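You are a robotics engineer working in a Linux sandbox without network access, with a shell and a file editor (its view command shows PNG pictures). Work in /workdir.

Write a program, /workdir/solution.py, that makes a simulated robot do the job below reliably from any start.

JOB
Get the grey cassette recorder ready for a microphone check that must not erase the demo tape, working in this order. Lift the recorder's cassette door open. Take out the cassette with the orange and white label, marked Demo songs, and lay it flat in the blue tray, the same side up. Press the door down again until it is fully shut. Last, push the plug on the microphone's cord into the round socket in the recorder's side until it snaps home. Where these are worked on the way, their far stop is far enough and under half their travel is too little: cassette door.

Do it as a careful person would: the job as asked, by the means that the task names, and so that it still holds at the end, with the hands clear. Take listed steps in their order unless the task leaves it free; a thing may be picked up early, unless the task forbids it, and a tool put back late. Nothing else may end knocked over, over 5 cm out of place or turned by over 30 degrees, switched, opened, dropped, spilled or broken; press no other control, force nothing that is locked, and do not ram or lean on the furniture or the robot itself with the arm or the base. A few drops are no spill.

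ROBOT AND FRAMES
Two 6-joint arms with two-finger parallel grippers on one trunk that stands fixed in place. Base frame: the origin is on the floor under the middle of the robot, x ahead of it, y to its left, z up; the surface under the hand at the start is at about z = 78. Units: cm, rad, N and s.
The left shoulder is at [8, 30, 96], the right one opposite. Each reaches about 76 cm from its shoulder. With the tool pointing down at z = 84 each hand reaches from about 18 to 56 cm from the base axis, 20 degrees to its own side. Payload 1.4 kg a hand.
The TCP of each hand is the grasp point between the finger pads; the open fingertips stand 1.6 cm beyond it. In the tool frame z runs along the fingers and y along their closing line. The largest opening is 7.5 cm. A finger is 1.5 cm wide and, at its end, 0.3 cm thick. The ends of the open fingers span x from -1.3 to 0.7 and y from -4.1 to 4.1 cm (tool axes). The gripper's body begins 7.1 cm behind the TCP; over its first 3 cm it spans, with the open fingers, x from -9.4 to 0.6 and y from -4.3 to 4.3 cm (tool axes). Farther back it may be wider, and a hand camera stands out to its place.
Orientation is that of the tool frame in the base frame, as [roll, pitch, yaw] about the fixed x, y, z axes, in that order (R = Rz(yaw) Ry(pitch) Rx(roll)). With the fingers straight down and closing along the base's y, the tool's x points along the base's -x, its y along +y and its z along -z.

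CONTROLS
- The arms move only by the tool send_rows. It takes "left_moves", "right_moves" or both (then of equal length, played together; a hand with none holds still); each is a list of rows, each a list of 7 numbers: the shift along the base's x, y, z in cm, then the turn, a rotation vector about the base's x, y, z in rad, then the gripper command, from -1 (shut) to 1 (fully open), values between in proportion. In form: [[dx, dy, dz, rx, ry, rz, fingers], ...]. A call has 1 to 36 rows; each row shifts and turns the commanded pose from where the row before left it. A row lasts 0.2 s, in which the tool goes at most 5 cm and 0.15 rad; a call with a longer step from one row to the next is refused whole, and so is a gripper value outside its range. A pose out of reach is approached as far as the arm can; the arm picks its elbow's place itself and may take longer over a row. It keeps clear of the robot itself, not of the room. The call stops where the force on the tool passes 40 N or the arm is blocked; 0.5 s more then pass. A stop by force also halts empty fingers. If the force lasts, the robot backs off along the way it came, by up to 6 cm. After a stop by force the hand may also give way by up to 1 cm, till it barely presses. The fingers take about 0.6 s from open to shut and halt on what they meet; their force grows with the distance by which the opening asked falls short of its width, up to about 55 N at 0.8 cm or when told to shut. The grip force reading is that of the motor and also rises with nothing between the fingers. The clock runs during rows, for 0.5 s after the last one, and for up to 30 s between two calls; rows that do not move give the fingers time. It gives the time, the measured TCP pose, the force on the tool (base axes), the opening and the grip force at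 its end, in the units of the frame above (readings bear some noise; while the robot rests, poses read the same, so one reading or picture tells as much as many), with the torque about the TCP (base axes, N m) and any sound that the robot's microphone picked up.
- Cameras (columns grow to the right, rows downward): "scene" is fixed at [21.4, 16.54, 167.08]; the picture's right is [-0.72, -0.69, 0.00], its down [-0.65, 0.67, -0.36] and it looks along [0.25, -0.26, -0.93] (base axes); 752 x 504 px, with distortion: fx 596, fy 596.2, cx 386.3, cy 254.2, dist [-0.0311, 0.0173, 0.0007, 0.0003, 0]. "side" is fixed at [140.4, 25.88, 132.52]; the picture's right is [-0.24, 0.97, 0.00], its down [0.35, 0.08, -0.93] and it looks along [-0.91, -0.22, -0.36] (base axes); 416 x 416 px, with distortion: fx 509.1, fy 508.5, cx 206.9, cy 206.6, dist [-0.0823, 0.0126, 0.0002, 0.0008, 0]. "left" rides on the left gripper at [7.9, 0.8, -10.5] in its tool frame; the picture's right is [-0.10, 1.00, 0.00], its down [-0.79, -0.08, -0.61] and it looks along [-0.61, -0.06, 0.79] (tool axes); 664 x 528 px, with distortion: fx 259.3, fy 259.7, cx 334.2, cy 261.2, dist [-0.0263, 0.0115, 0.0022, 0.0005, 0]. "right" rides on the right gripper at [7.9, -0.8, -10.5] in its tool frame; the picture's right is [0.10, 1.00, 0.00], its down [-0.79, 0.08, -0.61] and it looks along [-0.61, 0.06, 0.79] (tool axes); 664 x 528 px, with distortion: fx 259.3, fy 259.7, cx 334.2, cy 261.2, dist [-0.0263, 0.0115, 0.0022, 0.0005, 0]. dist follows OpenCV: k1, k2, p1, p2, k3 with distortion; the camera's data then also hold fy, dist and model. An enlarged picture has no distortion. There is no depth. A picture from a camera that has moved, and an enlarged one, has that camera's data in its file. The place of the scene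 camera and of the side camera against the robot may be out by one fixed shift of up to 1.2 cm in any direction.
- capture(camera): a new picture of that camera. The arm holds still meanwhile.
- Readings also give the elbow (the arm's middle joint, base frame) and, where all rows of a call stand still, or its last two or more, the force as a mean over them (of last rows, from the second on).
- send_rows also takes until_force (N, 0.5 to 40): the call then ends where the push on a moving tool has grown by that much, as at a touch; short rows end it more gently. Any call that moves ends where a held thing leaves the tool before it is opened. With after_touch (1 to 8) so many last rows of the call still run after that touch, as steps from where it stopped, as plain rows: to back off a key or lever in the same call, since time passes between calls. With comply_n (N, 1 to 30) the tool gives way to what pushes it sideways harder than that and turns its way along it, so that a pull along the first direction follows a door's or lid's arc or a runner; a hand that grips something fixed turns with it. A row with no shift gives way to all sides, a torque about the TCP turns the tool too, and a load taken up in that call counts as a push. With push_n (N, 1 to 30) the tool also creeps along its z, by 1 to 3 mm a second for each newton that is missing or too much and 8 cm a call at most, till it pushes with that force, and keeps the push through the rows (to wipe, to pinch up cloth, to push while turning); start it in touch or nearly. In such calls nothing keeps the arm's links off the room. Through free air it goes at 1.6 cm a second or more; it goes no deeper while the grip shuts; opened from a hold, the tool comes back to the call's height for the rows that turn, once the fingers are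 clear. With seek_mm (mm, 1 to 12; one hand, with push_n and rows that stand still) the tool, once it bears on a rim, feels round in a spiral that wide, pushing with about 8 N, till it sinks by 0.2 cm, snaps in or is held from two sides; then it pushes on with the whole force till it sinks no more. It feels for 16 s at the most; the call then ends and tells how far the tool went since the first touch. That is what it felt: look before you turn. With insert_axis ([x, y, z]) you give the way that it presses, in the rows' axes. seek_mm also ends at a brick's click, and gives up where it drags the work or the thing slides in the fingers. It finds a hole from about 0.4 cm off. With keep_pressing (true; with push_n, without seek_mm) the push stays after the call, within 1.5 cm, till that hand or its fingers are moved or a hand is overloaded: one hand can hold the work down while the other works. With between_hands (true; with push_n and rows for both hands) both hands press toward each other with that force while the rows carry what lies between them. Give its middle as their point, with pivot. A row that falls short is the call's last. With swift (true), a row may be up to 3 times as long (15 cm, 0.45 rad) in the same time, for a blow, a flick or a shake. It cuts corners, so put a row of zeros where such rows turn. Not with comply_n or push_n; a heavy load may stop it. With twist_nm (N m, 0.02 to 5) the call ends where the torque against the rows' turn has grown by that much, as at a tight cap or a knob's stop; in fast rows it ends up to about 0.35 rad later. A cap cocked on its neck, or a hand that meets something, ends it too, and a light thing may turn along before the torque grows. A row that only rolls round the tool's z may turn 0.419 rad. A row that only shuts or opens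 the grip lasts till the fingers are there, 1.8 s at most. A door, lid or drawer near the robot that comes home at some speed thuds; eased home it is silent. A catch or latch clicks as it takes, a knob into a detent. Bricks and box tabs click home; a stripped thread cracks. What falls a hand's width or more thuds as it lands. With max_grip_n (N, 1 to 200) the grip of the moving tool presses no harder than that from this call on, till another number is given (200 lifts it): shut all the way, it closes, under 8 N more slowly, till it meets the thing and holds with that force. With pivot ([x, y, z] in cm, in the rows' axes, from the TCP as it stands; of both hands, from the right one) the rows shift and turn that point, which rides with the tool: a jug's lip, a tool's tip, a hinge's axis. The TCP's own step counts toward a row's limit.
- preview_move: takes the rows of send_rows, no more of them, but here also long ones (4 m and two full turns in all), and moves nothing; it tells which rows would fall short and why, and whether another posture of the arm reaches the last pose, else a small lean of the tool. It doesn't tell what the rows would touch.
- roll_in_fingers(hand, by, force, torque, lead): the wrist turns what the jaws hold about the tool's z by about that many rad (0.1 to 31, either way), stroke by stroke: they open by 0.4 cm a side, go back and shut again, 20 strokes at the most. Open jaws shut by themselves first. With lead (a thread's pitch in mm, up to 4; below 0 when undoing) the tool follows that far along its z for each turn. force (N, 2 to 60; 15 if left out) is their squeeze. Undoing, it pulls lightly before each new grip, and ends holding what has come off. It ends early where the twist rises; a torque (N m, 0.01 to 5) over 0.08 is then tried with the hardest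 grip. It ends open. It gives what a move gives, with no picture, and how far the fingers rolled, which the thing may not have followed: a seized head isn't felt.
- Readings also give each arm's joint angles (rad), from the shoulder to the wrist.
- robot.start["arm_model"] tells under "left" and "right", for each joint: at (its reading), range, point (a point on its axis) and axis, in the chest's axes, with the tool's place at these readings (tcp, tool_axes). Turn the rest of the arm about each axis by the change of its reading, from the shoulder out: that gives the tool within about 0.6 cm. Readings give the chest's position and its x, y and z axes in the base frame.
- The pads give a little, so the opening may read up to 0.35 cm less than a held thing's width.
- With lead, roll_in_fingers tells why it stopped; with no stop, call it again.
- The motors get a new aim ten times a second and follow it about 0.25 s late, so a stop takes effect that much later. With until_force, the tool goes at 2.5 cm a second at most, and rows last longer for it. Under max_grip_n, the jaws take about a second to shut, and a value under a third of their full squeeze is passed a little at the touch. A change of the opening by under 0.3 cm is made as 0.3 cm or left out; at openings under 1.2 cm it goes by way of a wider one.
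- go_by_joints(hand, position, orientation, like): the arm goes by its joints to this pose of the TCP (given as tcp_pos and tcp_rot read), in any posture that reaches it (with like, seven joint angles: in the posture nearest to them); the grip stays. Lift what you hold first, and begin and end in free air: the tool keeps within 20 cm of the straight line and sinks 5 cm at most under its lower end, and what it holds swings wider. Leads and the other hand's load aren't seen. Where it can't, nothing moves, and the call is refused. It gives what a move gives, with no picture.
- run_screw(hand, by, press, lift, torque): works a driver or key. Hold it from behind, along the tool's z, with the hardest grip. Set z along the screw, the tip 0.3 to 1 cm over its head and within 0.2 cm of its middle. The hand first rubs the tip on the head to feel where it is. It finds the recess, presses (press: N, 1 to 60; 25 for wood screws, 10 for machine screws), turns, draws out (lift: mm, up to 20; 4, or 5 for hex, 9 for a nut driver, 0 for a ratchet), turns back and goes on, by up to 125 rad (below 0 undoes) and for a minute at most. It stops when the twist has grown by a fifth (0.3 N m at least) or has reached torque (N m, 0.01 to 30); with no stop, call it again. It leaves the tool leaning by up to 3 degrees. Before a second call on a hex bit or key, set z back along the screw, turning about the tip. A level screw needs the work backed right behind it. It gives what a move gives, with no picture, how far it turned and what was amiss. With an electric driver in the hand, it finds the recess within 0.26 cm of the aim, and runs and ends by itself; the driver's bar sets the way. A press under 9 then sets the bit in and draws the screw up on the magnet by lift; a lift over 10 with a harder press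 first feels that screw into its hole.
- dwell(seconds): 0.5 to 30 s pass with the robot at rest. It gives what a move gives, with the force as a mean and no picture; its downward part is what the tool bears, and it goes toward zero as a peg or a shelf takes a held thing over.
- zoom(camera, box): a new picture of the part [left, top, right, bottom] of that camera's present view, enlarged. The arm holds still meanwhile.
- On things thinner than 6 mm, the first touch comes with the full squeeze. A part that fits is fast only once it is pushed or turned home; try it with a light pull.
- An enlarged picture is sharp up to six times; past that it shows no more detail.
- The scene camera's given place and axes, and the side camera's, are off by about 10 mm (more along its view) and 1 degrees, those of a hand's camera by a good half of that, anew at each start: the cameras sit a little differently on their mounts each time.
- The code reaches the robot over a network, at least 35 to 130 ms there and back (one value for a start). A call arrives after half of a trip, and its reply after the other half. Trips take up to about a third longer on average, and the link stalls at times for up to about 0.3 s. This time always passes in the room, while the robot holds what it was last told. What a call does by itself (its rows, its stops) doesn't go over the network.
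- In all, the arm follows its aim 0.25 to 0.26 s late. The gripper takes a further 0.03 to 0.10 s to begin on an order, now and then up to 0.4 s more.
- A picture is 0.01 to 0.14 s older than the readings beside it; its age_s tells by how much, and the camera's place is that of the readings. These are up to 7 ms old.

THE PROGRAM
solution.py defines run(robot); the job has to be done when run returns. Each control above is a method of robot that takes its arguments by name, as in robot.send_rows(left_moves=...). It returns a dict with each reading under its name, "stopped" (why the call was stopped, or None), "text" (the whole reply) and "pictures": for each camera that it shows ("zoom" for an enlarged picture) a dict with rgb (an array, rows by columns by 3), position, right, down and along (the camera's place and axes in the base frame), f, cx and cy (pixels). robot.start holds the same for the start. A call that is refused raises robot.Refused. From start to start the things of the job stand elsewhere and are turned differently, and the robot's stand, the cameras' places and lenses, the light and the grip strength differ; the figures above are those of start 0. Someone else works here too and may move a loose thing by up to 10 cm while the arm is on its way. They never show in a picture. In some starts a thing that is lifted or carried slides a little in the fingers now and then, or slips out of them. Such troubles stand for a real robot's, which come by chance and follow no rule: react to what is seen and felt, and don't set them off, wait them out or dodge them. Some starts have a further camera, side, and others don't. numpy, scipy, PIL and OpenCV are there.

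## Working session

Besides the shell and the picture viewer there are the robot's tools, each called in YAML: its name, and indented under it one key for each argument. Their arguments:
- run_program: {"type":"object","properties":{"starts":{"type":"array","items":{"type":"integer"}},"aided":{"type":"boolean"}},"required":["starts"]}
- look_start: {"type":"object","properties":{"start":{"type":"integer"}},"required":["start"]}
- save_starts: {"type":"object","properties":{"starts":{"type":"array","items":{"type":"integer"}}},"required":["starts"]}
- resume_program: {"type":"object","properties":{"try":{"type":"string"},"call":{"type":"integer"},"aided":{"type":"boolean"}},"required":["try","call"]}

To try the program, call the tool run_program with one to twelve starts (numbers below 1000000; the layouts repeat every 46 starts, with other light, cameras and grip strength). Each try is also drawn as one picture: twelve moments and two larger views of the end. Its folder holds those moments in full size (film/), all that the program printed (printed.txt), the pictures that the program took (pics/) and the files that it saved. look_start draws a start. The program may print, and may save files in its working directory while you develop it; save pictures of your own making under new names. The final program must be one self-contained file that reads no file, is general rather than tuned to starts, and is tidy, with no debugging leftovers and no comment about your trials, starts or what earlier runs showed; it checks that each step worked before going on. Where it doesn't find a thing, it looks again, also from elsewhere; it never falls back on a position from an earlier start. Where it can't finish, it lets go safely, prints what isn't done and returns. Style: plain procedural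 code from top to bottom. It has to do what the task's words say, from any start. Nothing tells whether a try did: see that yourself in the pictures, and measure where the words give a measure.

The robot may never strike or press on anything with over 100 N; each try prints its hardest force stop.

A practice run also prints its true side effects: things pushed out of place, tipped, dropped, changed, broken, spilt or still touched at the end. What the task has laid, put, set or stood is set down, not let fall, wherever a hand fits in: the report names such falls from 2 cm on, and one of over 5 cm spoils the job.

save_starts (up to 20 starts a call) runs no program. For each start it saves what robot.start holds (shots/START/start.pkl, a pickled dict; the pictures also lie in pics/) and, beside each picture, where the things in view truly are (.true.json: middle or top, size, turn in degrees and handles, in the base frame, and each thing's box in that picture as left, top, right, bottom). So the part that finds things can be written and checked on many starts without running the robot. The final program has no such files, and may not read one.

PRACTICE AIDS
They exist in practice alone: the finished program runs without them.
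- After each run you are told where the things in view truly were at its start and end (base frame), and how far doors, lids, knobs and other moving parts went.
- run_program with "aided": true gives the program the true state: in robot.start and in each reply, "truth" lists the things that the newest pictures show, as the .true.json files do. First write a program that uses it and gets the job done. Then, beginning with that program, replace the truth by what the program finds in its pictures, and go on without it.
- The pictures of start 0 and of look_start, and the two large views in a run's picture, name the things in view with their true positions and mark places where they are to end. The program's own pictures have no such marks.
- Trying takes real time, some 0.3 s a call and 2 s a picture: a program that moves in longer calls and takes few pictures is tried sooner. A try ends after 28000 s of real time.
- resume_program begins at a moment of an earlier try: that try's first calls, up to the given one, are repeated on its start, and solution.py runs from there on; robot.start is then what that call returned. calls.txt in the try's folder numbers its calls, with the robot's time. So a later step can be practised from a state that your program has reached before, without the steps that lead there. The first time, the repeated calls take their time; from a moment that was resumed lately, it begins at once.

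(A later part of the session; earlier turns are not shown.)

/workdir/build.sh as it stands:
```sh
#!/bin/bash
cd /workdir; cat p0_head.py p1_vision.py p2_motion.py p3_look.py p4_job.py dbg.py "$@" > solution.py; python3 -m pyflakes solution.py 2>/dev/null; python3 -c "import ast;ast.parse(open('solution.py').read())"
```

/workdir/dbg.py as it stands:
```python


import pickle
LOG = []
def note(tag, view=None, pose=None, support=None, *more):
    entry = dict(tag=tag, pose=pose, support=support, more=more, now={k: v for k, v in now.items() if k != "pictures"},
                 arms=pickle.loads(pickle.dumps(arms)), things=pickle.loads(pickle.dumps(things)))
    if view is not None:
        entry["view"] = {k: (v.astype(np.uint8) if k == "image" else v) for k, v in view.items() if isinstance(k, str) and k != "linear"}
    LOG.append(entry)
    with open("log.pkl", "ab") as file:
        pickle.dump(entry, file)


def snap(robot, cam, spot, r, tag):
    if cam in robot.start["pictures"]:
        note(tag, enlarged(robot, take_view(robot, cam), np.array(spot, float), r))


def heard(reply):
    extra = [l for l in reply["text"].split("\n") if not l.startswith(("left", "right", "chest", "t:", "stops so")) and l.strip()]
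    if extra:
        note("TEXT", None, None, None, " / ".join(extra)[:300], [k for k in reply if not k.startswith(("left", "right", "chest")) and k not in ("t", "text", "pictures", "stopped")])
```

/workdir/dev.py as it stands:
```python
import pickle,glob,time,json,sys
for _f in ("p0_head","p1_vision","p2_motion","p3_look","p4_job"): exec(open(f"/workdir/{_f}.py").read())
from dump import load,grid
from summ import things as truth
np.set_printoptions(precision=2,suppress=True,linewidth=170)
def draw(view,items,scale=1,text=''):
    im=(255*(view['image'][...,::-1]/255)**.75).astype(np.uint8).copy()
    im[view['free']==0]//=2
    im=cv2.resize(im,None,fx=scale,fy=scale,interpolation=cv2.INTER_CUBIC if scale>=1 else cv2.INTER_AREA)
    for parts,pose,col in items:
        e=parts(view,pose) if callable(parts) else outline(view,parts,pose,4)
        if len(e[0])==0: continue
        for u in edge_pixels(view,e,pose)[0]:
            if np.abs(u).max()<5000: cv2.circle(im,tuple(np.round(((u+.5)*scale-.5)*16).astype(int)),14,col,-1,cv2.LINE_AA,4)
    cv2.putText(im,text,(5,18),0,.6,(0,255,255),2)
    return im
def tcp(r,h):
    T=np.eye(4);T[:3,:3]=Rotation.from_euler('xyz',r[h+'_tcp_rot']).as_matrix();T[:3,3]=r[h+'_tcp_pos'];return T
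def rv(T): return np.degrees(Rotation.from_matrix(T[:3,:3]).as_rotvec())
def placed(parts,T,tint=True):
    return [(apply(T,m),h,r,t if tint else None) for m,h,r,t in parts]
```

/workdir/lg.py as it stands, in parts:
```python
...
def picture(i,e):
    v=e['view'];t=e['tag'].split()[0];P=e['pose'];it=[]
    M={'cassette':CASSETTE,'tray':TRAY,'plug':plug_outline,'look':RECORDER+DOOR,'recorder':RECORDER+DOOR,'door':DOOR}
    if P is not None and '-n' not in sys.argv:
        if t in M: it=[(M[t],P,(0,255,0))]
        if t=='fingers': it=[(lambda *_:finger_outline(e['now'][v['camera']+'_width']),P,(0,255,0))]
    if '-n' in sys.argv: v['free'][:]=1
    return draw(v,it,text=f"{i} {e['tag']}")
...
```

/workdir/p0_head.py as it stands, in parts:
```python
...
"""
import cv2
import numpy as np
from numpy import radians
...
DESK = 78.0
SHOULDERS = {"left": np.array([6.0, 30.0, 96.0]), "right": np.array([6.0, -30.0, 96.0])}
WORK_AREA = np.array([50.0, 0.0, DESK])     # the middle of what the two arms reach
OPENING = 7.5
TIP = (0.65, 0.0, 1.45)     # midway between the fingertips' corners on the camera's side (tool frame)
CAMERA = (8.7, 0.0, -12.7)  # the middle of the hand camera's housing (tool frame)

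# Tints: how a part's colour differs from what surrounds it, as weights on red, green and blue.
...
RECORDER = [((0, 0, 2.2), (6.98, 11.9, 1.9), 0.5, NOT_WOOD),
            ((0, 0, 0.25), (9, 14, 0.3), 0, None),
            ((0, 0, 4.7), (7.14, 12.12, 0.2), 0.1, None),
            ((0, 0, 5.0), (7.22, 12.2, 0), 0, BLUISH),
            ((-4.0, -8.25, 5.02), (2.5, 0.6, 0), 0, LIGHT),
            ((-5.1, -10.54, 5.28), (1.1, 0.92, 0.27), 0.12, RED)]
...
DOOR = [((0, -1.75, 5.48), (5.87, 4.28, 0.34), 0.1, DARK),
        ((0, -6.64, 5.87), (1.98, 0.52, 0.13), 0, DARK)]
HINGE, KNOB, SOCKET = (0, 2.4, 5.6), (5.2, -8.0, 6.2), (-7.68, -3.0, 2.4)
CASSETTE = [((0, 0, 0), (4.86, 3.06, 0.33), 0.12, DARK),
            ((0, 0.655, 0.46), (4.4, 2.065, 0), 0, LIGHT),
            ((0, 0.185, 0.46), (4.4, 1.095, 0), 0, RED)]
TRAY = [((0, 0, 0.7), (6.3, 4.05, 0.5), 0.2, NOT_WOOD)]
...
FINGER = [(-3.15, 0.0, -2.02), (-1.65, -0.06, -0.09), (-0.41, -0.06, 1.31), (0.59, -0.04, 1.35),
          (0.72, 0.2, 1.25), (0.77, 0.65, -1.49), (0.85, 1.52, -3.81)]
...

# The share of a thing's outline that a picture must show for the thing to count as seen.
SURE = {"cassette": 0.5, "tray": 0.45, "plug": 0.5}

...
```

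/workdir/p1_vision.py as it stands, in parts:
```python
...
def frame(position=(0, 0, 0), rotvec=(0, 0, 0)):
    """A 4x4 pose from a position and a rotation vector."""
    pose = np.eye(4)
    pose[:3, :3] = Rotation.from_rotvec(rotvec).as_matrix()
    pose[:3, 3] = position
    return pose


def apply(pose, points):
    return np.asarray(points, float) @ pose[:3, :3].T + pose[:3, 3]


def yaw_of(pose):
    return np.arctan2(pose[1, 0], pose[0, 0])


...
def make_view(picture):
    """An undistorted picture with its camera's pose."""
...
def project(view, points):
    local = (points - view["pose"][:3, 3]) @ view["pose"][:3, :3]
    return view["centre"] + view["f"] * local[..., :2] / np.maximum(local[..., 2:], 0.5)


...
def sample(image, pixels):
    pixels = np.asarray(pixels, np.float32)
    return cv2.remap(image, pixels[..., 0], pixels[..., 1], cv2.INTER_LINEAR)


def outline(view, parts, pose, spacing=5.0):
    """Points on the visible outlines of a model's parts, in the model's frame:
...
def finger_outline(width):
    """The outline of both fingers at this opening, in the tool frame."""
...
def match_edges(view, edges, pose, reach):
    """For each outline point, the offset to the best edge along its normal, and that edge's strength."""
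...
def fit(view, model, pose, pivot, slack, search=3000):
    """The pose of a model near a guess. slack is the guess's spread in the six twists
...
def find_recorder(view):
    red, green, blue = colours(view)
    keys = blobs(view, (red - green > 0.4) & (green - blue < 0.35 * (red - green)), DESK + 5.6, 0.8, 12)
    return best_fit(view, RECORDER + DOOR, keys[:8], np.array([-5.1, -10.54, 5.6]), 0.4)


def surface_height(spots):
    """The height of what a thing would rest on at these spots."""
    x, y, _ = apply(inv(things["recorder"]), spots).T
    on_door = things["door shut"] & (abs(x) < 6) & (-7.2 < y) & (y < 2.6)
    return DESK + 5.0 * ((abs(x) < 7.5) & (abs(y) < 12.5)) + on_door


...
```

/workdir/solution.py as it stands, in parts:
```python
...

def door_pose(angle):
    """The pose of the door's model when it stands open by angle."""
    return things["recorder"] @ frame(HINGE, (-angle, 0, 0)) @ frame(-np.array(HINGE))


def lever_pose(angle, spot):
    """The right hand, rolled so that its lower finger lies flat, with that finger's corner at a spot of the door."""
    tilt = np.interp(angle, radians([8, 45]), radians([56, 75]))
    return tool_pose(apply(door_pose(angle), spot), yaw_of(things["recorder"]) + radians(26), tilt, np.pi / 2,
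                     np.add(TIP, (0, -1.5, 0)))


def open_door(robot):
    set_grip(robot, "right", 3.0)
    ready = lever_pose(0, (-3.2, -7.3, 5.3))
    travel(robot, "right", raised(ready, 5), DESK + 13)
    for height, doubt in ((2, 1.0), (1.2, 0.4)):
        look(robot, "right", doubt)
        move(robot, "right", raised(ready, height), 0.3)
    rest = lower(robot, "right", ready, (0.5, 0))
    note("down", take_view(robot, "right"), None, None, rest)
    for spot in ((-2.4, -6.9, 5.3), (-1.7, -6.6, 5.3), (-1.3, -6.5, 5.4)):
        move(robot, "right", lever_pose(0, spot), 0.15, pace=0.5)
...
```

```bash
cd /workdir && python3 - <<'E'
s=open('p0_head.py').read()
a=s.index('\n# The share of a thing')
s=s[:a]+'''# The hand's outermost points (tool frame), each with the room that it needs.
HAND_POINTS = [((8.7, 0, -12.7), 2.2)]
HAND_POINTS += [((x, y, z), room) for x, z, room in ((-9.4, -7.1, 1.0), (0.6, -7.1, 1.0), (-3.2, -2.0, 0.4))
                for y in (-4.3, 4.3)]

# The share of a thing's outline that a picture must show for the thing to count as seen.
SURE = {"recorder": 0.45, "cassette": 0.5, "tray": 0.45, "plug": 0.5}

UP, DOWN = np.array([0, 0, 1.0]), np.array([0, 0, -1.0])


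class Unfinished(Exception):
    """The job can't be carried on."""

'''
s=s.replace('''CAMERA = (8.7, 0.0, -12.7)  # the middle of the hand camera's housing (tool frame)
''','')
open('p0_head.py','w').write(s)
s=open('p1_vision.py').read()
s=s.replace('things["door shut"] & ','door_is_shut() & ')
s=s.replace('''def surface_height''','''def door_pose(angle):
    """The pose of the door's model when it stands open by angle."""
    return things["recorder"] @ frame(HINGE, (-angle, 0, 0)) @ frame(-np.array(HINGE))


def door_is_shut():
    return things["door"] < radians(2.5)


def find_door_angle(views):
    angles = radians(np.arange(0, 103))
    support = np.zeros(len(angles))
    for view in views:
        for index, angle in enumerate(angles):
            edges = outline(view, DOOR, door_pose(angle))
            offset, strength, free = match_edges(view, edges, door_pose(angle), 4)
            support[index] += (strength * np.exp(-0.5 * (offset / 2) ** 2)).sum() / (free.sum() + 30)
    note("angle", None, None, support.max(), int(support.argmax()), (support[::8] * 100).astype(int))
    return angles[support.argmax()]


def surface_height''')
s+='''

MODELS = {"cassette": CASSETTE, "tray": TRAY, "plug": plug_outline}
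FINDERS = {"cassette": find_cassette, "tray": find_tray, "plug": find_plug}
'''
open('p1_vision.py','w').write(s)
E
cat > p2_motion.py <<'E'


# ---------------------------------------------------------------- the arms

def tool_pose(spot, heading, tilt, roll=0.0, point=TIP):
    """The tool's pose with its point on the spot, its fingers leaning by tilt towards heading."""
    pose = frame(spot, Rotation.from_euler("ZYZ", [heading, np.pi - tilt, roll]).as_rotvec())
    return pose @ frame(-np.asarray(point, float))


def raised(pose, height):
    return frame((0, 0, height)) @ pose


def above(hand, pose, height):
    """The pose raised, and drawn back a little so that it stays in reach."""
    inward = (SHOULDERS[hand] - pose[:3, 3]) * [1, 1, 0]
    return frame(height * (UP + inward / norm(inward) * np.interp(norm(inward), (40, 55), (0, 0.35)))) @ pose


def reach_margin(hand, pose):
    """How far the arm stays from its limits at this pose, in cm of stretch or tenths of a rad."""
    wrist = apply(pose, (-4.4, 0, -16.63)) - SHOULDERS[hand]
    axes = frame(rotvec=(0, 0, -np.arctan2(wrist[1], wrist[0])))[:3, :3] @ pose[:3, :3]
    pitch, side, roll = Rotation.from_matrix(axes[:, [2, 1, 0]] * [1, 1, -1]).as_euler("YZX")
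    out, up = norm(wrist[:2]) - 2 - 7.4 * np.cos(pitch), wrist[2] + 7.4 * np.sin(pitch)
    upper, fore = 26.4, 25.2
    bend = np.arccos(np.clip((out ** 2 + up ** 2 - upper ** 2 - fore ** 2) / (2 * upper * fore), -1, 1))
    lean = np.arctan2(out, up) - np.arctan2(fore * np.sin(bend), upper + fore * np.cos(bend))
    nod = pitch - lean - bend + 1.33
    joints = 1.53 - abs(nod), 1.53 - abs(side), 2.05 - abs(roll), 2.8 - bend
    return min(upper + fore - np.hypot(out, up), 10 * min(joints))


def margin(hand, pose):
    """The arm's reach margin at a true pose and just above it; none if the hand would touch anything."""
    boxes = [((0, 0, 0), (99, 99, 1.4)), ((0, 0, 3), (7.5, 12.5, 3))]
    boxes += [((0, 3, 10), (6, 2, 5.5))] * (not door_is_shut())
    points, rooms = zip(*HAND_POINTS)
    points = apply(inv(things["recorder"]) @ pose, points)
    if any((norm((np.abs(points - middle) - half).clip(0), axis=1) < rooms).any() for middle, half in boxes):
        return -np.inf
    read = pose.copy()
    read[:3, 3] -= arms[hand]["shift"]
    read[:3, :3] = arms[hand]["turn"].T @ pose[:3, :3]
    return min(reach_margin(hand, read), reach_margin(hand, raised(read, 2.5)))


def read_pose(hand):
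    return frame(now[hand + "_tcp_pos"], Rotation.from_euler("xyz", now[hand + "_tcp_rot"]).as_rotvec())


def hand_pose(hand):
    """Where the tool truly is: its reading, corrected by what its camera last saw."""
    pose = read_pose(hand)
    pose[:3, 3] += arms[hand]["shift"]
    pose[:3, :3] = arms[hand]["turn"] @ pose[:3, :3]
    return pose


def correct_hand(hand, view, change):
    """Take in that a hand and its view truly lie displaced by change."""
    true, read = change @ hand_pose(hand), read_pose(hand)
    arms[hand].update(shift=true[:3, 3] - read[:3, 3], turn=true[:3, :3] @ read[:3, :3].T)
    view["pose"] = change @ view["pose"]


def gap(start, end):
    """The shift and the turn that lead from one pose to another."""
    return np.r_[end[:3, 3] - start[:3, 3], Rotation.from_matrix(end[:3, :3] @ start[:3, :3].T).as_rotvec()]


def play(robot, hand, steps, **options):
    rows = [[*map(float, step), arms[hand]["grip"]] for step in steps]
    for first in range(0, len(rows), 36):
        reply = robot.send_rows(**{hand + "_moves": rows[first:first + 36]}, **options)
        now.clear()
        now.update(reply)
        heard(reply)
        if now["stopped"]:
            break


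def shift(robot, hand, way, pace=3.0):
    """One straight move by a shift and a turn, at pace cm a row."""
    way = np.r_[way, np.zeros(6 - len(way))]
    count = int(max(norm(way[:3]) / pace, norm(way[3:]) / 0.12)) + 1
    play(robot, hand, [way / count] * count)


def move(robot, hand, target, within=0.8, pace=3.0):
    """Go straight to a pose and make up for the joints' lag. Tells whether the tool got there."""
    shift(robot, hand, gap(hand_pose(hand), target), pace)
    aim = hand_pose(hand)[:3, 3]
    for _ in range(7):
        rest = gap(hand_pose(hand), target)
        if now["stopped"] or norm(rest[:3]) < within and norm(rest[3:]) < 0.02 + within / 20:
            return not now["stopped"]
        unanswered = aim - hand_pose(hand)[:3, 3]
        if norm(unanswered) > 1.6:
            shift(robot, hand, -unanswered)
            break
        step = rest * min(1, 0.8 / norm(rest[:3])) * [1, 1, 1, 0.5, 0.5, 0.5]
        aim += step[:3]
        shift(robot, hand, step, pace)
    note("MISS", None, None, None, hand, gap(hand_pose(hand), target))
    return False


def glide(robot, hand, target, way, push=0.5):
    """Creep along a direction up to a pose, steering onto the line through it. Gives up when
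    the tool stalls while the command runs on by push. Returns the distance that is left."""
    rest = gap(hand_pose(hand), target)
    left, unanswered = rest[:3] @ way, -1.0     # the joints' friction swallows about 1 cm at first
    while left > 0.04 and unanswered < push:
        advance, before = min(0.3, left + 0.05), left
        aside = (0.6 * (rest[:3] - left * way)).clip(-0.4, 0.4)
        play(robot, hand, [np.r_[advance * way + aside, 0.4 * rest[3:].clip(-0.05, 0.05)]])
        rest = gap(hand_pose(hand), target)
        left = rest[:3] @ way
        unanswered = 0 if before - left > 0.4 * advance else unanswered + advance - (before - left)
        if now["stopped"]:
            break
    note("glide", None, None, None, rest, unanswered)
    return left


def travel(robot, hand, target, height=13.0, within=0.8):
    """Go to a pose with the fingertips at least height above the desk on the way."""
    here = hand_pose(hand)
    stops = [above(hand, pose, DESK + height - apply(pose, TIP)[2]) for pose in (here, target)
             if apply(pose, TIP)[2] < DESK + height - 1 and norm(gap(here, target)[:2]) > 4]
    for stop in stops:
        move(robot, hand, stop, 1.5)
        if now["stopped"]:
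            return False
    return move(robot, hand, target, within)


def go_home(robot, hands=tuple(SHOULDERS)):
    for hand in hands:
        if arms[hand]["out"]:
            home = tool_pose((34, 1.13 * SHOULDERS[hand][1], DESK + 14), 0, radians(10))
            travel(robot, hand, home, within=2.0)
            arms[hand]["out"] = False


def reach_out(robot, hand, target, width):
    """Bring a hand, opened to width, to a pose; the other hand makes way."""
    go_home(robot, [other for other in arms if other != hand])
    arms[hand].update(out=True, grip=2 * width / OPENING - 1)
    travel(robot, hand, target)


def set_grip(robot, hand, width, force=200):
    arms[hand]["grip"] = float(np.clip(2 * width / OPENING - 1, -1, 1))
    play(robot, hand, np.zeros((5, 6)), max_grip_n=force)


def rise(robot, hand, height):
    """Go straight up at first, then on to height."""
    start = hand_pose(hand)
    glide(robot, hand, raised(start, 1.2), UP)
    move(robot, hand, above(hand, raised(start, 1.2), height - 1.2), 1.0, pace=1.5)
E
cat > p3_look.py <<'E'


# ---------------------------------------------------------------- looking

def hide(view, corners):
    """Mark what lies behind the hull of these points as not free."""
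    hull = cv2.convexHull(project(view, corners).astype(np.int32))
    cv2.fillConvexPoly(view["free"], hull, 0)
    cv2.polylines(view["free"], [hull], True, 0, 5)


def hide_hand(view):
    """Hide what the camera's own gripper and its load cover."""
    hand = view["camera"]
    finger = np.array(FINGER + [(0.9, 2.6, -6.5), (-6.0, 0, -6.5), (0.9, 0, -6.5)]) + [0, now[hand + "_width"] / 2, 0]
    body = [(x, y, -6.5) for x in (1.0, -9.4) for y in (-6, 6)] + [(1.0, -6, -14), (1.0, 6, -14)]
    for corners in (finger, finger * [1, -1, 1], body):
        hide(view, apply(hand_pose(hand), corners))


def take_view(robot, camera):
    view = make_view(robot.capture(camera=camera)["pictures"][camera])
    view["camera"] = camera
    if camera in arms:
        view["pose"] = hand_pose(camera) @ arms[camera]["mount"] @ inv(read_pose(camera)) @ view["pose"]
        hide_hand(view)
    else:
        view["pose"] = things["scene camera"] @ view["pose"]
    return view


def enlarged(robot, view, spot, radius):
    """A sharper view of what lies within radius of the spot."""
    size = np.array(view["free"].shape[::-1])
    half = size / 2 * np.clip(2 * radius * view["f"] / norm(spot - view["pose"][:3, 3]) / size[1], 1 / 6, 0.95)
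    middle = np.clip(project(view, spot), half + 1, size - half - 1)
    box = [int(value) for value in np.r_[middle - half, middle + half]]
    close = make_view(robot.zoom(camera=view["camera"], box=box)["pictures"]["zoom"])
    close.update(camera=view["camera"], pose=view["pose"])
    if view["camera"] in arms:
        hide_hand(close)
    return close


def calibrate_camera(robot, hand):
    """Find how the hand's camera sits against its open fingers."""
    for nudge in ((0, 0, 0), (4, 0, 3), (0, -np.sign(SHOULDERS[hand][1]) * 6, 0), (-6, 0, 0)):
        shift(robot, hand, nudge)
        tool = hand_pose(hand)
        view = enlarged(robot, take_view(robot, hand), apply(tool, (0, 0, -1)), 5.0)
        view["free"][3:-3, 3:-3] = 1
        fingers = finger_outline(now[hand + "_width"])
        seen, support = fit(view, lambda *_: fingers, tool, view["pose"], (0.35, 0.35, 0.65, 0.008, 0.008, 0.008))
        note("fingers", view, seen, support)
        if support > 0.65:
            arms[hand]["mount"] = inv(seen) @ tool @ arms[hand]["mount"]
            return
    raise Unfinished(f"the {hand} camera doesn't make out its fingers")


def levelled(pose, z):
    return frame((pose[0, 3], pose[1, 3], z), (0, 0, yaw_of(pose)))


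def recorder_model():
    return RECORDER + DOOR * int(door_is_shut())


def lookouts(robot):
    """Views of the desk: from above with the arms aside, then from the hands at several places."""
    go_home(robot)
    yield take_view(robot, "scene")
    middle = things["recorder"][:3, 3] if "recorder" in things else WORK_AREA
    for hand, offset in (("left", (0, -2)), ("right", (-12, -12)), ("right", (0, -26)), ("right", (0, -2)),
                         ("left", (-16, 0)), ("left", (-12, -12))):
        way = middle[:2] + offset - SHOULDERS[hand][:2]
        spot = SHOULDERS[hand][:2] + way / norm(way) * np.clip(norm(way) - 10, 28, 50)
        reach_out(robot, hand, tool_pose((*spot, DESK + 17), np.arctan2(way[1], way[0]), radians(30)), OPENING)
        yield look(robot, hand) if "recorder" in things else take_view(robot, hand)


def survey_recorder(robot):
    """Find the recorder. Seen from above, it also tells the scene camera's true height and tilt."""
    things.pop("recorder", None)
    for view in lookouts(robot):
        pose, support = find_recorder(view)
        if support > 0.25:
            view = enlarged(robot, view, apply(pose, (0, 0, 5)), 16)
            pose, support = fit(view, recorder_model(), pose, pose, (0.6, 0.6, 0.7, 0.012, 0.012, 0.06))
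            note("recorder", view, pose, support)
        if support > 0.4:
            things["recorder"] = levelled(pose, DESK)
            if view["camera"] == "scene":
                things["scene camera"] = things["recorder"] @ inv(pose) @ things["scene camera"]
            return
    raise Unfinished("the recorder is nowhere to be seen")


def look(robot, hand, doubt=1.0):
    """A view from the hand's camera, which also tells from the recorder where the hand truly is."""
    view = take_view(robot, hand)
    slack = doubt * np.array([1.0, 1.0, 1.0, 0.04, 0.04, 0.04])
    seen, support = fit(view, recorder_model(), things["recorder"], frame(hand_pose(hand)[:3, 3]), slack)
    note("look", view, seen, support, gap(hand_pose(hand), things["recorder"] @ inv(seen) @ hand_pose(hand)))
    view["placed"] = support > SURE["recorder"]
    if view["placed"]:
        correct_hand(hand, view, things["recorder"] @ inv(seen))
    return view


def recognise(robot, view, name):
    """Look for a thing in a view, first where it was last seen. Tells whether it is found, and else forgets it."""
    pose, support = things.pop(name, None), 0.0
    loose = 0.0 if name == "plug" else 0.4 if view.get("placed") else 1.0
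    slack = np.array([1.0, 1.0, loose, 0.04 * loose, 0.04 * loose, 0.07])
    if pose is not None:
        pose, support = fit(view, MODELS[name], pose, pose, slack, search=1000)
    if support < SURE[name] + 0.1:
        pose, support = max((pose, support), FINDERS[name](view), key=lambda result: result[1])
    if support > 0.25:
        view = enlarged(robot, view, pose[:3, 3], 7.5)
        pose, support = fit(view, MODELS[name], pose, pose, slack * [0.3, 0.3, 1, 1, 1, 0.5], search=400)
    note(name, view, pose, support)
    if support > SURE[name]:
        things[name] = pose
    return name in things


def locate(robot, name):
    if name not in things and not any(recognise(robot, view, name) for view in lookouts(robot)):
        raise Unfinished(f"the {name} is nowhere to be seen")


def sight(robot, hand, name):
    """From well above a thing, see where it lies now. Tells whether that is about where it was thought to be."""
    expected = things[name]
    if not recognise(robot, look(robot, hand), name):
        return False
    change = gap(expected, things[name])
    return norm(change[:3]) < 2.0 and norm(change[3:]) < 0.2


def home_in(robot, hand, name, view=None):
    """From close by, correct the hand's place against a thing. Tells whether the thing is still there."""
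    view = view or take_view(robot, hand)
    slack = (0.35, 0.35, 0, 0, 0, 0.02) if name == "plug" else (0.35, 0.35, 0.3, 0.012, 0.012, 0.02)
    seen, support = fit(view, MODELS[name], things[name], things[name], slack, search=1000)
    note(name + " near", view, seen, support, gap(seen, things[name]))
    if support < SURE[name] - 0.05:
        return False
    correct_hand(hand, view, things[name] @ inv(seen))
    return True


def free_spots(view):
    """Places on the bare desk that take the cassette and the fingers, each with its room to spare."""
    grid = np.stack(np.meshgrid(np.arange(25, 75, 0.25), np.arange(-35, 35, 0.25), DESK, indexing="ij"), -1)[:, :, 0]
    image = sample(view["image"], project(view, grid)) + 8
    grey = image.mean(2)
    warmth = cv2.GaussianBlur((image[..., 0] - image[..., 2]) / grey, (0, 0), 1)
    wood = warmth > 0.45 * np.median(warmth[warmth > 0.25])
    wood &= grey > 0.45 * cv2.morphologyEx(grey, cv2.MORPH_CLOSE, np.ones((9, 9)))
    fits = cv2.erode(wood.astype(np.uint8), np.ones((41, 33)), borderValue=0)
    room = cv2.distanceTransform(fits, cv2.DIST_L2, 3)[::2, ::2] / 4
    return grid[::2, ::2][room > 0], room[room > 0]
E
cat > p4_job.py <<'E'


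# ---------------------------------------------------------------- the cassette

def holds(hand, cassette, backs, leans=(0.0,)):
    """The ways in which a hand can hold the cassette by its long sides at this pose, back from
    its middle: each with its awkwardness, the fingers' tilt, back, and the tool's pose on the cassette."""
    found = []
    for end, back, lean, tilt in product((0, np.pi), backs, leans, radians(np.arange(15, 66, 5))):
        grip = frame(rotvec=(0, 0, end)) @ frame((0, 0, 3.2 * abs(lean)), (lean, 0, 0))
        grip = grip @ tool_pose((-back, 0, -0.3), 0, tilt)
        knob = apply(inv(cassette @ grip) @ things["recorder"], KNOB)
        spare = margin(hand, cassette @ grip)
        if spare > 0.8 and (abs(abs(knob[1]) - 3.7) > 1.5 or np.hypot(knob[0], knob[2] - 1) > 2.2):
            found.append((tilt + 0.05 * back + 3 * abs(lean) + 0.15 * max(4 - spare, 0), tilt, back, grip))
    return found


def release_hold(options, tilt):
    """The best hold for setting down a cassette that was gripped at tilt, with its awkwardness.
    The two tilts may differ, as the cassette pivots in the fingers when it lands."""
    return min(((cost + 1.5 * abs(other - tilt), grip) for cost, other, _, grip in options
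                if -0.45 < other - tilt < 0.2), key=lambda option: option[0], default=(np.inf, None))


def plan_pick(source, target):
    """The easiest pick from which the cassette can be set down at the target: awkwardness, hand and hold."""
    best = np.inf, None, None
    for hand, back in product(arms, (2.0, 3.3)):
        picks = holds(hand, source, [back])
        releases = holds(hand, target, [back], LEANS) if picks else []
        for cost, tilt, _, grip in picks:
            best = min(best, (cost + release_hold(releases, tilt)[0], hand, grip), key=lambda plan: plan[0])
    return best


def holding(hand, width):
    return abs(now[hand + "_width"] - width) < 0.35


def hover_pose(hand, pose):
    """Far enough above a pose for the camera to see the recorder well."""
    return above(hand, pose, max(DESK + 10 - apply(pose, TIP)[2], 7))


def pick_cassette(robot, hand, grip):
    """Close the fingers on the cassette. Tells whether they hold it."""
    reach_out(robot, hand, hover_pose(hand, things["cassette"] @ grip), OPENING)
    if not sight(robot, hand, "cassette") or lies_in_well() and door_is_shut():
        return False
    pose = things["cassette"] @ grip
    if margin(hand, pose) < 0:
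        return False
    move(robot, hand, raised(pose, 2.5), 0.4)
    if home_in(robot, hand, "cassette") and glide(robot, hand, pose, DOWN) < 0.35:
        set_grip(robot, hand, 0, 25)
        if holding(hand, 6.3):
            return True
        set_grip(robot, hand, OPENING)
    del things["cassette"]
    rise(robot, hand, 5)
    return False


def check_hold(view, hand, grip):
    """The tool's pose on the held cassette as the view shows it; the cassette is then hidden in that view."""
    pose = hand_pose(hand) @ inv(grip)
    pivot = pose @ frame(grip[:3, 3])
    seen, support = fit(view, CASSETTE, pose, pivot, (0.4, 0.08, 0.15, 0.015, 0.1, 0.015), search=1000)
    note("cassette held", view, seen, support, gap(np.eye(4), inv(pose) @ seen))
    pose = seen if support > 0.4 else pose
    hide(view, apply(pose, list(product((-5.1, 5.1), (-3.3, 3.3), (-0.5, 0.5)))))
    return inv(pose) @ hand_pose(hand)


def landing(hand, grip, target):
    """The tool's pose to set the cassette, held so, down at the target, or None."""
    back = -apply(grip, TIP)[0] * np.sign(grip[0, 2])
    release = release_hold(holds(hand, target, [back], LEANS), np.arccos(-grip[2, 2]))[1]
    return None if release is None else target @ release


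def set_down(robot, hand, pose, width):
    """Lower what the hand holds until it rests near the pose, and let go. Keeps hold if it lands too high."""
    landed = glide(robot, hand, raised(pose, -0.4), DOWN) < 1.0
    if landed:
        shift(robot, hand, 0.4 * UP)
        set_grip(robot, hand, width)
    rise(robot, hand, 3)
    return landed


def in_tray():
    """The pose of a cassette that lies in the middle of the tray."""
    return things["tray"] @ frame((0, 0, 0.7))


def carry_cassette(robot, target, to_tray):
    """One attempt to bring the cassette to the target pose. If it can't go there, it is put back."""
    _, hand, grip = plan_pick(things["cassette"], target)
    note("plan", None, None, None, hand, None if grip is None else np.degrees(np.arccos(-grip[2, 2])))
    if hand is None:
        return turn_cassette(robot, target)
    if not pick_cassette(robot, hand, grip):
        return
    source, start = things.pop("cassette"), hand_pose(hand)
    rise(robot, hand, 3)
    height = 8.5 if crosses_recorder(source, target) else 5.0
    pose = landing(hand, grip, target)
    for _ in range(3):
        if pose is None or not holding(hand, 6.3):
            break
        travel(robot, hand, above(hand, pose, 6), height)
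        if not holding(hand, 6.3):
            break
        view = take_view(robot, hand)
        grip = check_hold(view, hand, grip)
        if to_tray:
            if not recognise(robot, view, "tray"):
                break
            moved, target = norm(gap(target, in_tray())[:2]) > 3, in_tray()
            pose = landing(hand, grip, target)
            if moved or pose is None:
                continue
        move(robot, hand, raised(pose, 3.2), 0.4, pace=1.5)
        if not holding(hand, 6.3):
            break
        view = take_view(robot, hand)
        grip = check_hold(view, hand, grip)
        pose = landing(hand, grip, target)
        if pose is not None and (not to_tray or home_in(robot, hand, "tray", view)) and set_down(robot, hand, pose, 6.9):
            things["cassette"] = target
            break
    if arms[hand]["grip"] < 0 and holding(hand, 6.3):
        travel(robot, hand, raised(start, 2.5), height)
        glide(robot, hand, raised(start, -0.4), DOWN)
        set_grip(robot, hand, OPENING)
    elif "cassette" in things:
        move(robot, hand, hover_pose(hand, pose))
        view = look(robot, hand)
        for name in ("cassette", "tray")[:1 + to_tray]:
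            recognise(robot, view, name)


def crosses_recorder(source, target):
    """Whether the straight way between two poses comes near the recorder."""
    way = apply(inv(things["recorder"]), np.linspace(source[:3, 3], target[:3, 3], 20))
    return ((np.abs(way[:, 0]) < 12.5) & (np.abs(way[:, 1]) < 17)).any()


def turn_cassette(robot, target):
    raise Unfinished("turn")


def lies_in_well():
    x, y, z = apply(inv(things["recorder"]), things["cassette"][:3, 3])
    return abs(x) < 2 and abs(y + 2) < 2 and z < 5.8


def lies_on_recorder():
    return things["cassette"][2, 3] > DESK + 3.5 and not lies_in_well()


def lies_in_tray():
    pose = inv(in_tray()) @ things["cassette"]
    note("in tray", None, None, None, gap(np.eye(4), pose))
    corners = apply(pose, list(product((-5, 5), (-3.2, 3.2), [0])))
    return (np.abs(corners) < (6.7, 4.4, 0.7)).all()


def parking_place(robot):
    go_home(robot)
    spots, room = free_spots(take_view(robot, "scene"))
    worth = np.minimum(room, 2.5) - 0.1 * norm(spots - things["recorder"][:3, 3] + [12, 6, 0], axis=1)
    for spot in spots[np.argsort(-worth)]:
        place = frame(spot + [0, 0, 0.45])
        if all(release_hold(holds(hand, place, [2.0]), radians(60))[0] < np.inf for hand in arms):
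            return place
    raise Unfinished("there is no free place on the desk for the cassette")


def clear_door(robot):
    place = parking_place(robot)
    locate(robot, "cassette")
    if lies_on_recorder():
        carry_cassette(robot, place, to_tray=False)
    return "cassette" in things and not lies_on_recorder()


def stow_cassette(robot):
    locate(robot, "tray")
    locate(robot, "cassette")
    if not lies_in_tray():
        carry_cassette(robot, in_tray(), to_tray=True)
    return "cassette" in things and "tray" in things and lies_in_tray()


# ---------------------------------------------------------------- the door

def lever_pose(angle, spot):
    """The right hand, rolled so that its lower finger lies flat, with that finger's corner at a spot of the door."""
    tilt = np.interp(angle, radians([8, 45]), radians([56, 75]))
    return tool_pose(apply(door_pose(angle), spot), yaw_of(things["recorder"]) + radians(26), tilt, radians(70),
                     np.add(TIP, (0, -1.5, 0)))


def measure_door(robot, hand):
    """Take the door's angle from the hand's camera and, with the hand away, from above."""
    views = [look(robot, hand, 0.6)]
    go_home(robot)
    views.append(enlarged(robot, take_view(robot, "scene"), apply(things["recorder"], (0, -2, 8)), 12))
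    things["door"] = find_door_angle(views)
    for view in views: note("door", view, door_pose(things["door"]))


def open_door(robot):
    """Slip a fingertip under the door's tab from the side, and lift the tab along its arc."""
    start = things["door"]
    beside = lambda height: lever_pose(start, (-3.0, -6.85, 5.38 + height))
    if min(margin("right", beside(0)), reach_margin("right", lever_pose(radians(60), (-1, -6.55, 5.55)))) < 0:
        raise Unfinished("the door is out of reach")
    reach_out(robot, "right", above("right", beside(0), 6), 3.0)
    for height, doubt in ((1.5, 1.0), (1.2, 0.3)):
        if not look(robot, "right", doubt)["placed"] and doubt == 1:
            return False
        move(robot, "right", beside(height), 0.3)
    if glide(robot, "right", beside(0), -door_pose(start)[:3, 2]) > 0.25:
        rise(robot, "right", 5)
        return False
    under = lever_pose(start, (-1.3, -6.55, 5.42))
    way = gap(beside(0), under)[:3]
    glide(robot, "right", under, way / norm(way))
    for angle in radians([5, 10, 17, 25, 35, 45, 55, 65, 75, 85, 95]):
        if angle > start and not now["stopped"]:
            move(robot, "right", lever_pose(angle, (-1.0, -6.55, 5.55)), 0.3, pace=1.0)
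            things["door"] = angle
    shift(robot, "right", things["recorder"][:3, :3] @ (-6, -5, 0))
    measure_door(robot, "right")
    return things["door"] > radians(70)


def shut_door(robot):
    """Sweep the door down with the shut fingers of the left hand, and press it home."""
    spot, heading = np.array([-3.5, -4.2, 6.0]), yaw_of(things["recorder"]) - radians(35)
    for tilt in radians([45, 50, 55, 60, 65]):
        pushing = lambda angle: tool_pose(apply(door_pose(angle), spot), heading, tilt)
        if min(reach_margin("left", pushing(angle)) for angle in (0, 0.5, 1.0)) > 3:
            break
    behind = tool_pose(apply(door_pose(things["door"]), spot + 3 * UP), heading, tilt)
    reach_out(robot, "left", frame((-5, 3, 3)) @ behind, 0.3)
    if not look(robot, "left")["placed"]:
        return False
    move(robot, "left", behind)
    for angle in np.arange(things["door"], radians(5), -radians(15)):
        move(robot, "left", pushing(max(angle, radians(12))), 0.8, pace=1.5)
    things["door"] = 0.0
    move(robot, "left", pushing(radians(12)), 0.4, pace=1.0)
    glide(robot, "left", raised(pushing(0), -1.0), DOWN, push=1.2)
    shift(robot, "left", 1.5 * UP)
    arms["left"]["grip"] = 1.0
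    move(robot, "left", above("left", pushing(0), 8))
    measure_door(robot, "left")
    return door_is_shut()


# ---------------------------------------------------------------- the plug

def socket_pose(hand, grip, depth):
    """The tool's pose with the pin's tip this deep in the socket, rolled about the pin towards the shoulder."""
    roll = -0.5 * np.sign(SHOULDERS[hand][1])
    return things["recorder"] @ frame(SOCKET) @ frame((depth - 4.3, 0, 0), (roll, 0, 0)) @ grip


def aim_pin(robot, hand, grip):
    """Before the socket, see where the hole and the pin truly are. Returns the tool's pose on the plug, or None."""
    aside = frame((0, 0.35 * np.sign(SHOULDERS[hand][1]), 0))      # so that the hole shows between the fingers
    move(robot, hand, socket_pose(hand, grip, -2.2) @ aside, 0.25, pace=1.5)
    hole = things["recorder"] @ frame(SOCKET)
    view = enlarged(robot, take_view(robot, hand), hole[:3, 3], 3.0)
    seen, support = fit(view, socket_outline, things["recorder"], hole, (0.1, 0.35, 0.35, 0.02, 0, 0), search=1000)
    note("socket", view, seen, support, gap(hole, seen @ frame(SOCKET)))
    if support < 0.4:
        return None
    correct_hand(hand, view, things["recorder"] @ inv(seen))
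    plug = hand_pose(hand) @ inv(grip)
    seen, support = fit(view, pin_outline, plug, plug, (0.15, 0.05, 0.1, 0, 0.08, 0.03), search=1000)
    note("pin", view, seen, support, gap(np.eye(4), inv(plug) @ seen))
    return inv(seen) @ hand_pose(hand) if support > 0.25 else grip


def push_plug_home(robot, hand, grip):
    """Tells whether the plug snapped in; if not, it is drawn out again."""
    inward = things["recorder"][:3, 0]
    glide(robot, hand, socket_pose(hand, grip, -0.5), inward)
    for _ in range(2):
        if now["stopped"] or not holding(hand, 1.05):
            break
        play(robot, hand, np.zeros((10, 6)), push_n=24, seek_mm=4, insert_axis=[float(value) for value in inward])
        note("seek", None, None, None, gap(socket_pose(hand, grip, 2.5), hand_pose(hand)))
        if "snap" in str(now.get("heard")):
            return True
    glide(robot, hand, socket_pose(hand, grip, -1.5), -inward, push=4)
    return False


def plug_in(robot):
    locate(robot, "plug")
    choices = [(hand, tool_pose((-0.3, 0, -0.42), 0, radians(tilt))) for tilt in (35, 42, 25) for hand in arms]
    spare = lambda hand, grip: min(margin(hand, things["plug"] @ grip), margin(hand, socket_pose(hand, grip, 2.5)), 4)
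    hand, grip = max(choices, key=lambda choice: spare(*choice))
    if spare(hand, grip) < 0:
        raise Unfinished("the plug is out of reach")
    reach_out(robot, hand, hover_pose(hand, things["plug"] @ grip), OPENING)
    if not sight(robot, hand, "plug"):
        return False
    start = things["plug"] @ grip
    arms[hand]["grip"] = 0.0
    move(robot, hand, raised(start, 2.5), 0.4)
    found = home_in(robot, hand, "plug", enlarged(robot, take_view(robot, hand), apply(things["plug"], (1, 0, 0)), 4.5))
    del things["plug"]
    if found and glide(robot, hand, start, DOWN) < 0.3:
        set_grip(robot, hand, 0)
    rise(robot, hand, 2.5)
    for attempt in range(4):
        if not holding(hand, 1.05):
            break
        if attempt:
            move(robot, hand, raised(socket_pose(hand, grip, -3), 5))
            look(robot, hand, 0.6)
        aimed = aim_pin(robot, hand, grip)
        if aimed is not None and push_plug_home(robot, hand, aimed):
            shift(robot, hand, -1.0 * things["recorder"][:3, 0])
            set_grip(robot, hand, 3.0)
            rise(robot, hand, 7)
            return is_plugged_in(robot, hand)
    if holding(hand, 1.05):
        move(robot, hand, raised(start, 2.0), 0.4, pace=1.5)
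        glide(robot, hand, start, DOWN)
    set_grip(robot, hand, 4.0)
    rise(robot, hand, 6)
    return False


def is_plugged_in(robot, hand):
    set_grip(robot, hand, OPENING)
    home = things["recorder"] @ frame(SOCKET) @ frame((-1.8, 0, 0))
    view = enlarged(robot, look(robot, hand, 0.6), home[:3, 3], 4.5)
    seen, support = fit(view, plug_outline, home, home, (0.3, 0.2, 0.2, 0, 0.05, 0.05), search=400)
    note("plug home", view, seen, support, gap(home, seen))
    return True


# ---------------------------------------------------------------- the job

def run(robot):
    steps = [(clear_door, "clear the door"), (open_door, "open the door"),
             (stow_cassette, "lay the cassette in the tray"), (shut_door, "shut the door"),
             (plug_in, "plug the microphone in")]
    now.update(robot.start)
    things.clear()
    things.update({"scene camera": np.eye(4), "door": 0.0})
    for hand in SHOULDERS:
        arms[hand] = {"shift": np.zeros(3), "turn": np.eye(3), "mount": np.eye(4), "grip": 1.0, "out": False}
    try:
        for hand in arms:
            calibrate_camera(robot, hand)
        survey_recorder(robot)
        while steps:
            for _ in range(7):
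                note("STEP " + steps[0][1])
                if steps[0][0](robot):
                    break
                survey_recorder(robot)
            else:
                raise Unfinished("several attempts failed")
            del steps[0]
    except (Unfinished, robot.Refused) as trouble:
        print(f"Stopped: {trouble}. Not done: " + ", ".join(name for _, name in steps) + ".")
    go_home(robot)
E
python3 - <<'E'
s=open('/workdir/p0_head.py').read()
s=s.replace('import cv2\n','from itertools import product\n\nimport cv2\n')
s=s.replace('''UP, DOWN = np.array([0, 0, 1.0]), np.array([0, 0, -1.0])
''','''UP, DOWN = np.array([0, 0, 1.0]), np.array([0, 0, -1.0])
LEANS = (0.0, -0.08, 0.08, -0.16, 0.16)     # sideways leans that gain reach when the cassette is set down

now = {}        # the latest readings
arms = {}       # for each hand: the corrections to its readings and its camera, its grip, whether it is out
things = {}     # each thing's last seen pose, the door's angle and the scene camera's correction
''')
open('/workdir/p0_head.py','w').write(s)
s=open('/workdir/dev.py').read()
s=s.replace('from dump import','''things.update({"scene camera": np.eye(4), "door": 0.0})
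for _h in SHOULDERS: arms[_h] = {"shift": np.zeros(3), "turn": np.eye(3), "mount": np.eye(4), "grip": 1.0, "out": False}
def note(*a): pass
from dump import''')
open('/workdir/dev.py','w').write(s)
s=open('/workdir/lg.py').read()
s=s.replace("'door':DOOR}","'door':DOOR,'socket':socket_outline,'pin':plug_outline}")
open('/workdir/lg.py','w').write(s)
s=open('/workdir/dbg.py').read()
s=s.replace('''    LOG.append(entry)
''','')
open('/workdir/dbg.py','w').write(s)
E
./build.sh
```

```text
(no output)
```

run_program:
  starts: [13]

```text
start 13: the program ran to its end; ended at 69 s after 72 calls; force stops 0; side effects: none; picture: runs/013_start13/film.png
truly, at the start (base frame, cm): cassette door middle [54.0, 7.6, 83.8], turned to -0.0 degrees (shut 0.0, open 100.0); cassette tape middle [54.0, 8.0, 84.5], turned 0.0 degrees; blue battery tray middle [51.8, -19.7, 78.7], turned -33.0 degrees; microphone plug middle [37.2, 10.1, 78.6], turned -100.0 degrees; recorder microphone socket middle [46.5, 7.0, 80.4], turned -90.0 degrees; microphone cord middle [35.6, 29.4, 79.0]; recorder mains cord middle [60.9, 24.1, 81.5]; usb stick middle [60.6, -32.5, 78.4], turned 90.0 degrees; usb stick middle [60.6, -36.0, 78.4], turned 90.0 degrees; cassette recorder middle [54.0, 10.0, 80.5], turned 0.0 degrees; rechargeable battery middle [64.0, -27.0, 78.7], turned -180.0 degrees; tempo weight middle [60.4, 46.7, 92.2], slid to 4.0 (shut 0.0, open 8.5); metronome catch middle [58.4, 48.4, 81.5], slid to 1.59 (shut 0.0, open 1.6); rechargeable battery middle [64.0, -23.0, 78.7], turned -180.0 degrees; microphone middle [48.6, 52.8, 79.9], turned 145.0 degrees; rechargeable battery middle [64.0, -20.0, 78.7], turned -180.0 degrees
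truly, at the end (base frame, cm): cassette door middle [54.0, 7.6, 83.8], turned to -0.0 degrees (shut 0.0, open 100.0); cassette tape middle [38.8, 2.4, 78.4], turned 1.0 degrees; blue battery tray middle [51.8, -19.7, 78.7], turned -33.0 degrees; microphone plug middle [37.2, 10.1, 78.6], turned -100.0 degrees; recorder microphone socket middle [46.5, 7.0, 80.4], turned -90.0 degrees; microphone cord middle [35.6, 29.4, 79.0]; usb stick middle [60.6, -32.5, 78.4], turned 90.0 degrees; usb stick middle [60.6, -36.0, 78.4], turned 90.0 degrees; rechargeable battery middle [64.0, -27.0, 78.7], turned -180.0 degrees; rechargeable battery middle [64.0, -23.0, 78.7], turned -180.0 degrees; rechargeable battery middle [64.0, -20.0, 78.7], turned -180.0 degrees; microphone middle [48.6, 52.8, 79.9], turned 145.0 degrees; metronome catch middle [58.4, 48.4, 81.5], slid to 1.59 (shut 0.0, open 1.6); recorder record button middle [48.9, -0.6, 83.2], slid to -0.0 (shut 0.0, open 0.3); recorder mains cord middle [60.9, 24.1, 81.5]; recorder play button middle [52.3, -0.6, 83.2], slid to -0.0 (shut 0.0, open 0.3)
truly, parts that move: cassette door turns from 0 (shut) to 100 (open) degrees: -0 at the start, -0 to -0 on the way, -0 at the end; tempo weight slides from 0 (shut) to 85 (open) mm: 40 at the start, 40 to 40 on the way, 40 at the end; metronome catch slides from 0 (shut) to 16 (open) mm: 15.9 at the start, 15.9 to 15.9 on the way, 15.9 at the end; recorder record button slides from 0 (shut) to 3 (open) mm: -0 at the start, -0 to -0 on the way, -0 at the end; recorder play button slides from 0 (shut) to 3 (open) mm: -0 at the start, -0 to -0 on the way, -0 at the end; recorder rewind button slides from 0 (shut) to 3 (open) mm: -0 at the start, -0 to -0 on the way, -0 at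 the end; recorder volume knob turns from 0 (shut) to 270 (open) degrees: 135 at the start, 135 to 135 on the way, 135 at the end; recorder stop button slides from 0 (shut) to 3 (open) mm: -0 at the start, -0 to -0 on the way, -0 at the end
Stopped: the door is out of reach. Not done: open the door, lay the cassette in the tray, shut the door, plug the microphone in.
```

```bash
cd /workdir && python3 - <<'E'
s=open('p4_job.py').read()
s=s.replace('''    if min(margin("right", beside(0)), reach_margin("right", lever_pose(radians(60), (-1, -6.55, 5.55)))) < 0:''','''    if min(reach_margin("right", lever_pose(angle, (-1, -6.55, 5.55))) for angle in (0, 1.0)) < 0:''')
open('p4_job.py','w').write(s)
E
./build.sh; python3 lg.py 013 | cut -c1-150
```

```text
0 t0.8 fingers left [39.5  30.52 88.24] y-179.7 0.83  
1 t2.4 fingers right [ 39.82 -30.33  89.12] y179.9 0.84  
2 t2.4 recorder scene [53.81  9.67 78.91] y0.2 0.73  
3 t2.4 STEP clear the door    
4 t2.4 cassette scene [47.4   5.36 83.48] y-127.5 0.11  
5 t12.8 look left [52.57  9.63 77.21] y2.4 0.68 [ 0.14 -0.61  0.37] [ 2.9 -3.5 -2.3]  
6 t12.8 cassette left [53.83  7.72 84.39] y0.3 0.83  
7 t12.8 plan  left 20.00  
8 t17.3 look left [54.1   9.9  78.25] y1.0 0.65 [-0.22 -0.1  -0.22] [-0.2  0.3 -0.9]  
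9 t17.3 cassette left [53.83  7.68 84.49] y0.3 0.85  
10 t20.3 cassette near left [53.79  7.66 84.49] y0.3 0.85 [ 0.04  0.02 -0.  ] [-0.  -0.1 -0.1]  
11 t26.5 glide  [ 0.01 -0.02  0.07] [-0.   0.   0.1] 0  
12 t34.3 glide  [-0.03  0.07 -0.13] [-0.1 -0.2  0.1] 0  
13 t38.6 cassette held left [38.15  2.51 84.65] y-0.2 0.77 [0.05 0.   0.09] [-0.1 -0.  -0.2]  
14 t40.0 cassette held left [38.18  2.51 81.81] y-0.1 0.70 [-0.06 -0.    0.01] [ 0.   0.1 -0. ]  
15 t51.6 glide  [-0.01 -0.01 -0.25] [0.  0.1 0.3] 0.77  
16 t61.1 glide  [ 0.02 -0.05 -0.01] [-0.3 -0.2  0.1] 0  
17 t63.4 look left [53.49 10.26 78.11] y0.1 0.69 [ 0.35 -0.42  0.04] [-0.9  0.1  0. ]  
18 t63.4 cassette left [38.88  2.08 78.49] y1.7 0.81  
19 t63.4 STEP open the door    
```

run_program:
  starts: [13]

```text
start 13: the program ran to its end; ended at 563 s after 512 calls; force stops 0; side effects: none; picture: runs/014_start13/film.png
truly, at the start (base frame, cm): cassette door middle [54.0, 7.6, 83.8], turned to -0.0 degrees (shut 0.0, open 100.0); cassette tape middle [54.0, 8.0, 84.5], turned 0.0 degrees; blue battery tray middle [51.8, -19.7, 78.7], turned -33.0 degrees; microphone plug middle [37.2, 10.1, 78.6], turned -100.0 degrees; recorder microphone socket middle [46.5, 7.0, 80.4], turned -90.0 degrees; microphone cord middle [35.6, 29.4, 79.0]; recorder mains cord middle [60.9, 24.1, 81.5]; usb stick middle [60.6, -32.5, 78.4], turned 90.0 degrees; usb stick middle [60.6, -36.0, 78.4], turned 90.0 degrees; cassette recorder middle [54.0, 10.0, 80.5], turned 0.0 degrees; rechargeable battery middle [64.0, -27.0, 78.7], turned -180.0 degrees; tempo weight middle [60.4, 46.7, 92.2], slid to 4.0 (shut 0.0, open 8.5); metronome catch middle [58.4, 48.4, 81.5], slid to 1.59 (shut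 0.0, open 1.6); rechargeable battery middle [64.0, -23.0, 78.7], turned -180.0 degrees; microphone middle [48.6, 52.8, 79.9], turned 145.0 degrees; rechargeable battery middle [64.0, -20.0, 78.7], turned -180.0 degrees
truly, at the end (base frame, cm): cassette door middle [54.0, 12.5, 88.4], turned to 88.1 degrees (shut 0.0, open 100.0); cassette tape middle [39.0, 1.3, 78.4], turned 7.0 degrees; blue battery tray middle [51.8, -19.7, 78.7], turned -33.0 degrees; microphone plug middle [37.2, 10.1, 78.6], turned -100.0 degrees; recorder microphone socket middle [46.5, 7.0, 80.4], turned -90.0 degrees; microphone cord middle [35.6, 29.4, 79.0]; microphone middle [48.6, 52.8, 79.9], turned 145.0 degrees; metronome catch middle [58.4, 48.4, 81.5], slid to 1.59 (shut 0.0, open 1.6); usb stick middle [60.6, -32.5, 78.4], turned 90.0 degrees; usb stick middle [60.6, -36.0, 78.4], turned 90.0 degrees; recorder mains cord middle [60.9, 24.1, 81.5]; rechargeable battery middle [64.0, -27.0, 78.7], turned -180.0 degrees; cassette recorder middle [54.0, 10.0, 80.5], turned 0.0 degrees; rechargeable battery middle [64.0, -23.0, 78.7], turned -180.0 degrees; metronome winding key middle [66.5, 42.9, 83.0], turned to -0.0 degrees (shut 0.0, open 360.0); rechargeable battery middle [64.0, -20.0, 78.7], turned -180.0 degrees
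truly, parts that move: cassette door turns from 0 (shut) to 100 (open) degrees: -0 at the start, -0 to 92.2 on the way, 88.1 at the end; tempo weight slides from 0 (shut) to 85 (open) mm: 40 at the start, 40 to 40 on the way, 40 at the end; metronome catch slides from 0 (shut) to 16 (open) mm: 15.9 at the start, 15.9 to 15.9 on the way, 15.9 at the end; recorder record button slides from 0 (shut) to 3 (open) mm: -0 at the start, -0 to -0 on the way, -0 at the end; recorder play button slides from 0 (shut) to 3 (open) mm: -0 at the start, -0 to -0 on the way, -0 at the end; recorder rewind button slides from 0 (shut) to 3 (open) mm: -0 at the start, -0 to -0 on the way, -0 at the end; recorder volume knob turns from 0 (shut) to 270 (open) degrees: 135 at the start, 135 to 135 on the way, 135 at the end; recorder stop button slides from 0 (shut) to 3 (open) mm: -0 at the start, -0 to -0 on the way, -0 at the end
Stopped: several attempts failed. Not done: lay the cassette in the tray, shut the door, plug the microphone in.
```

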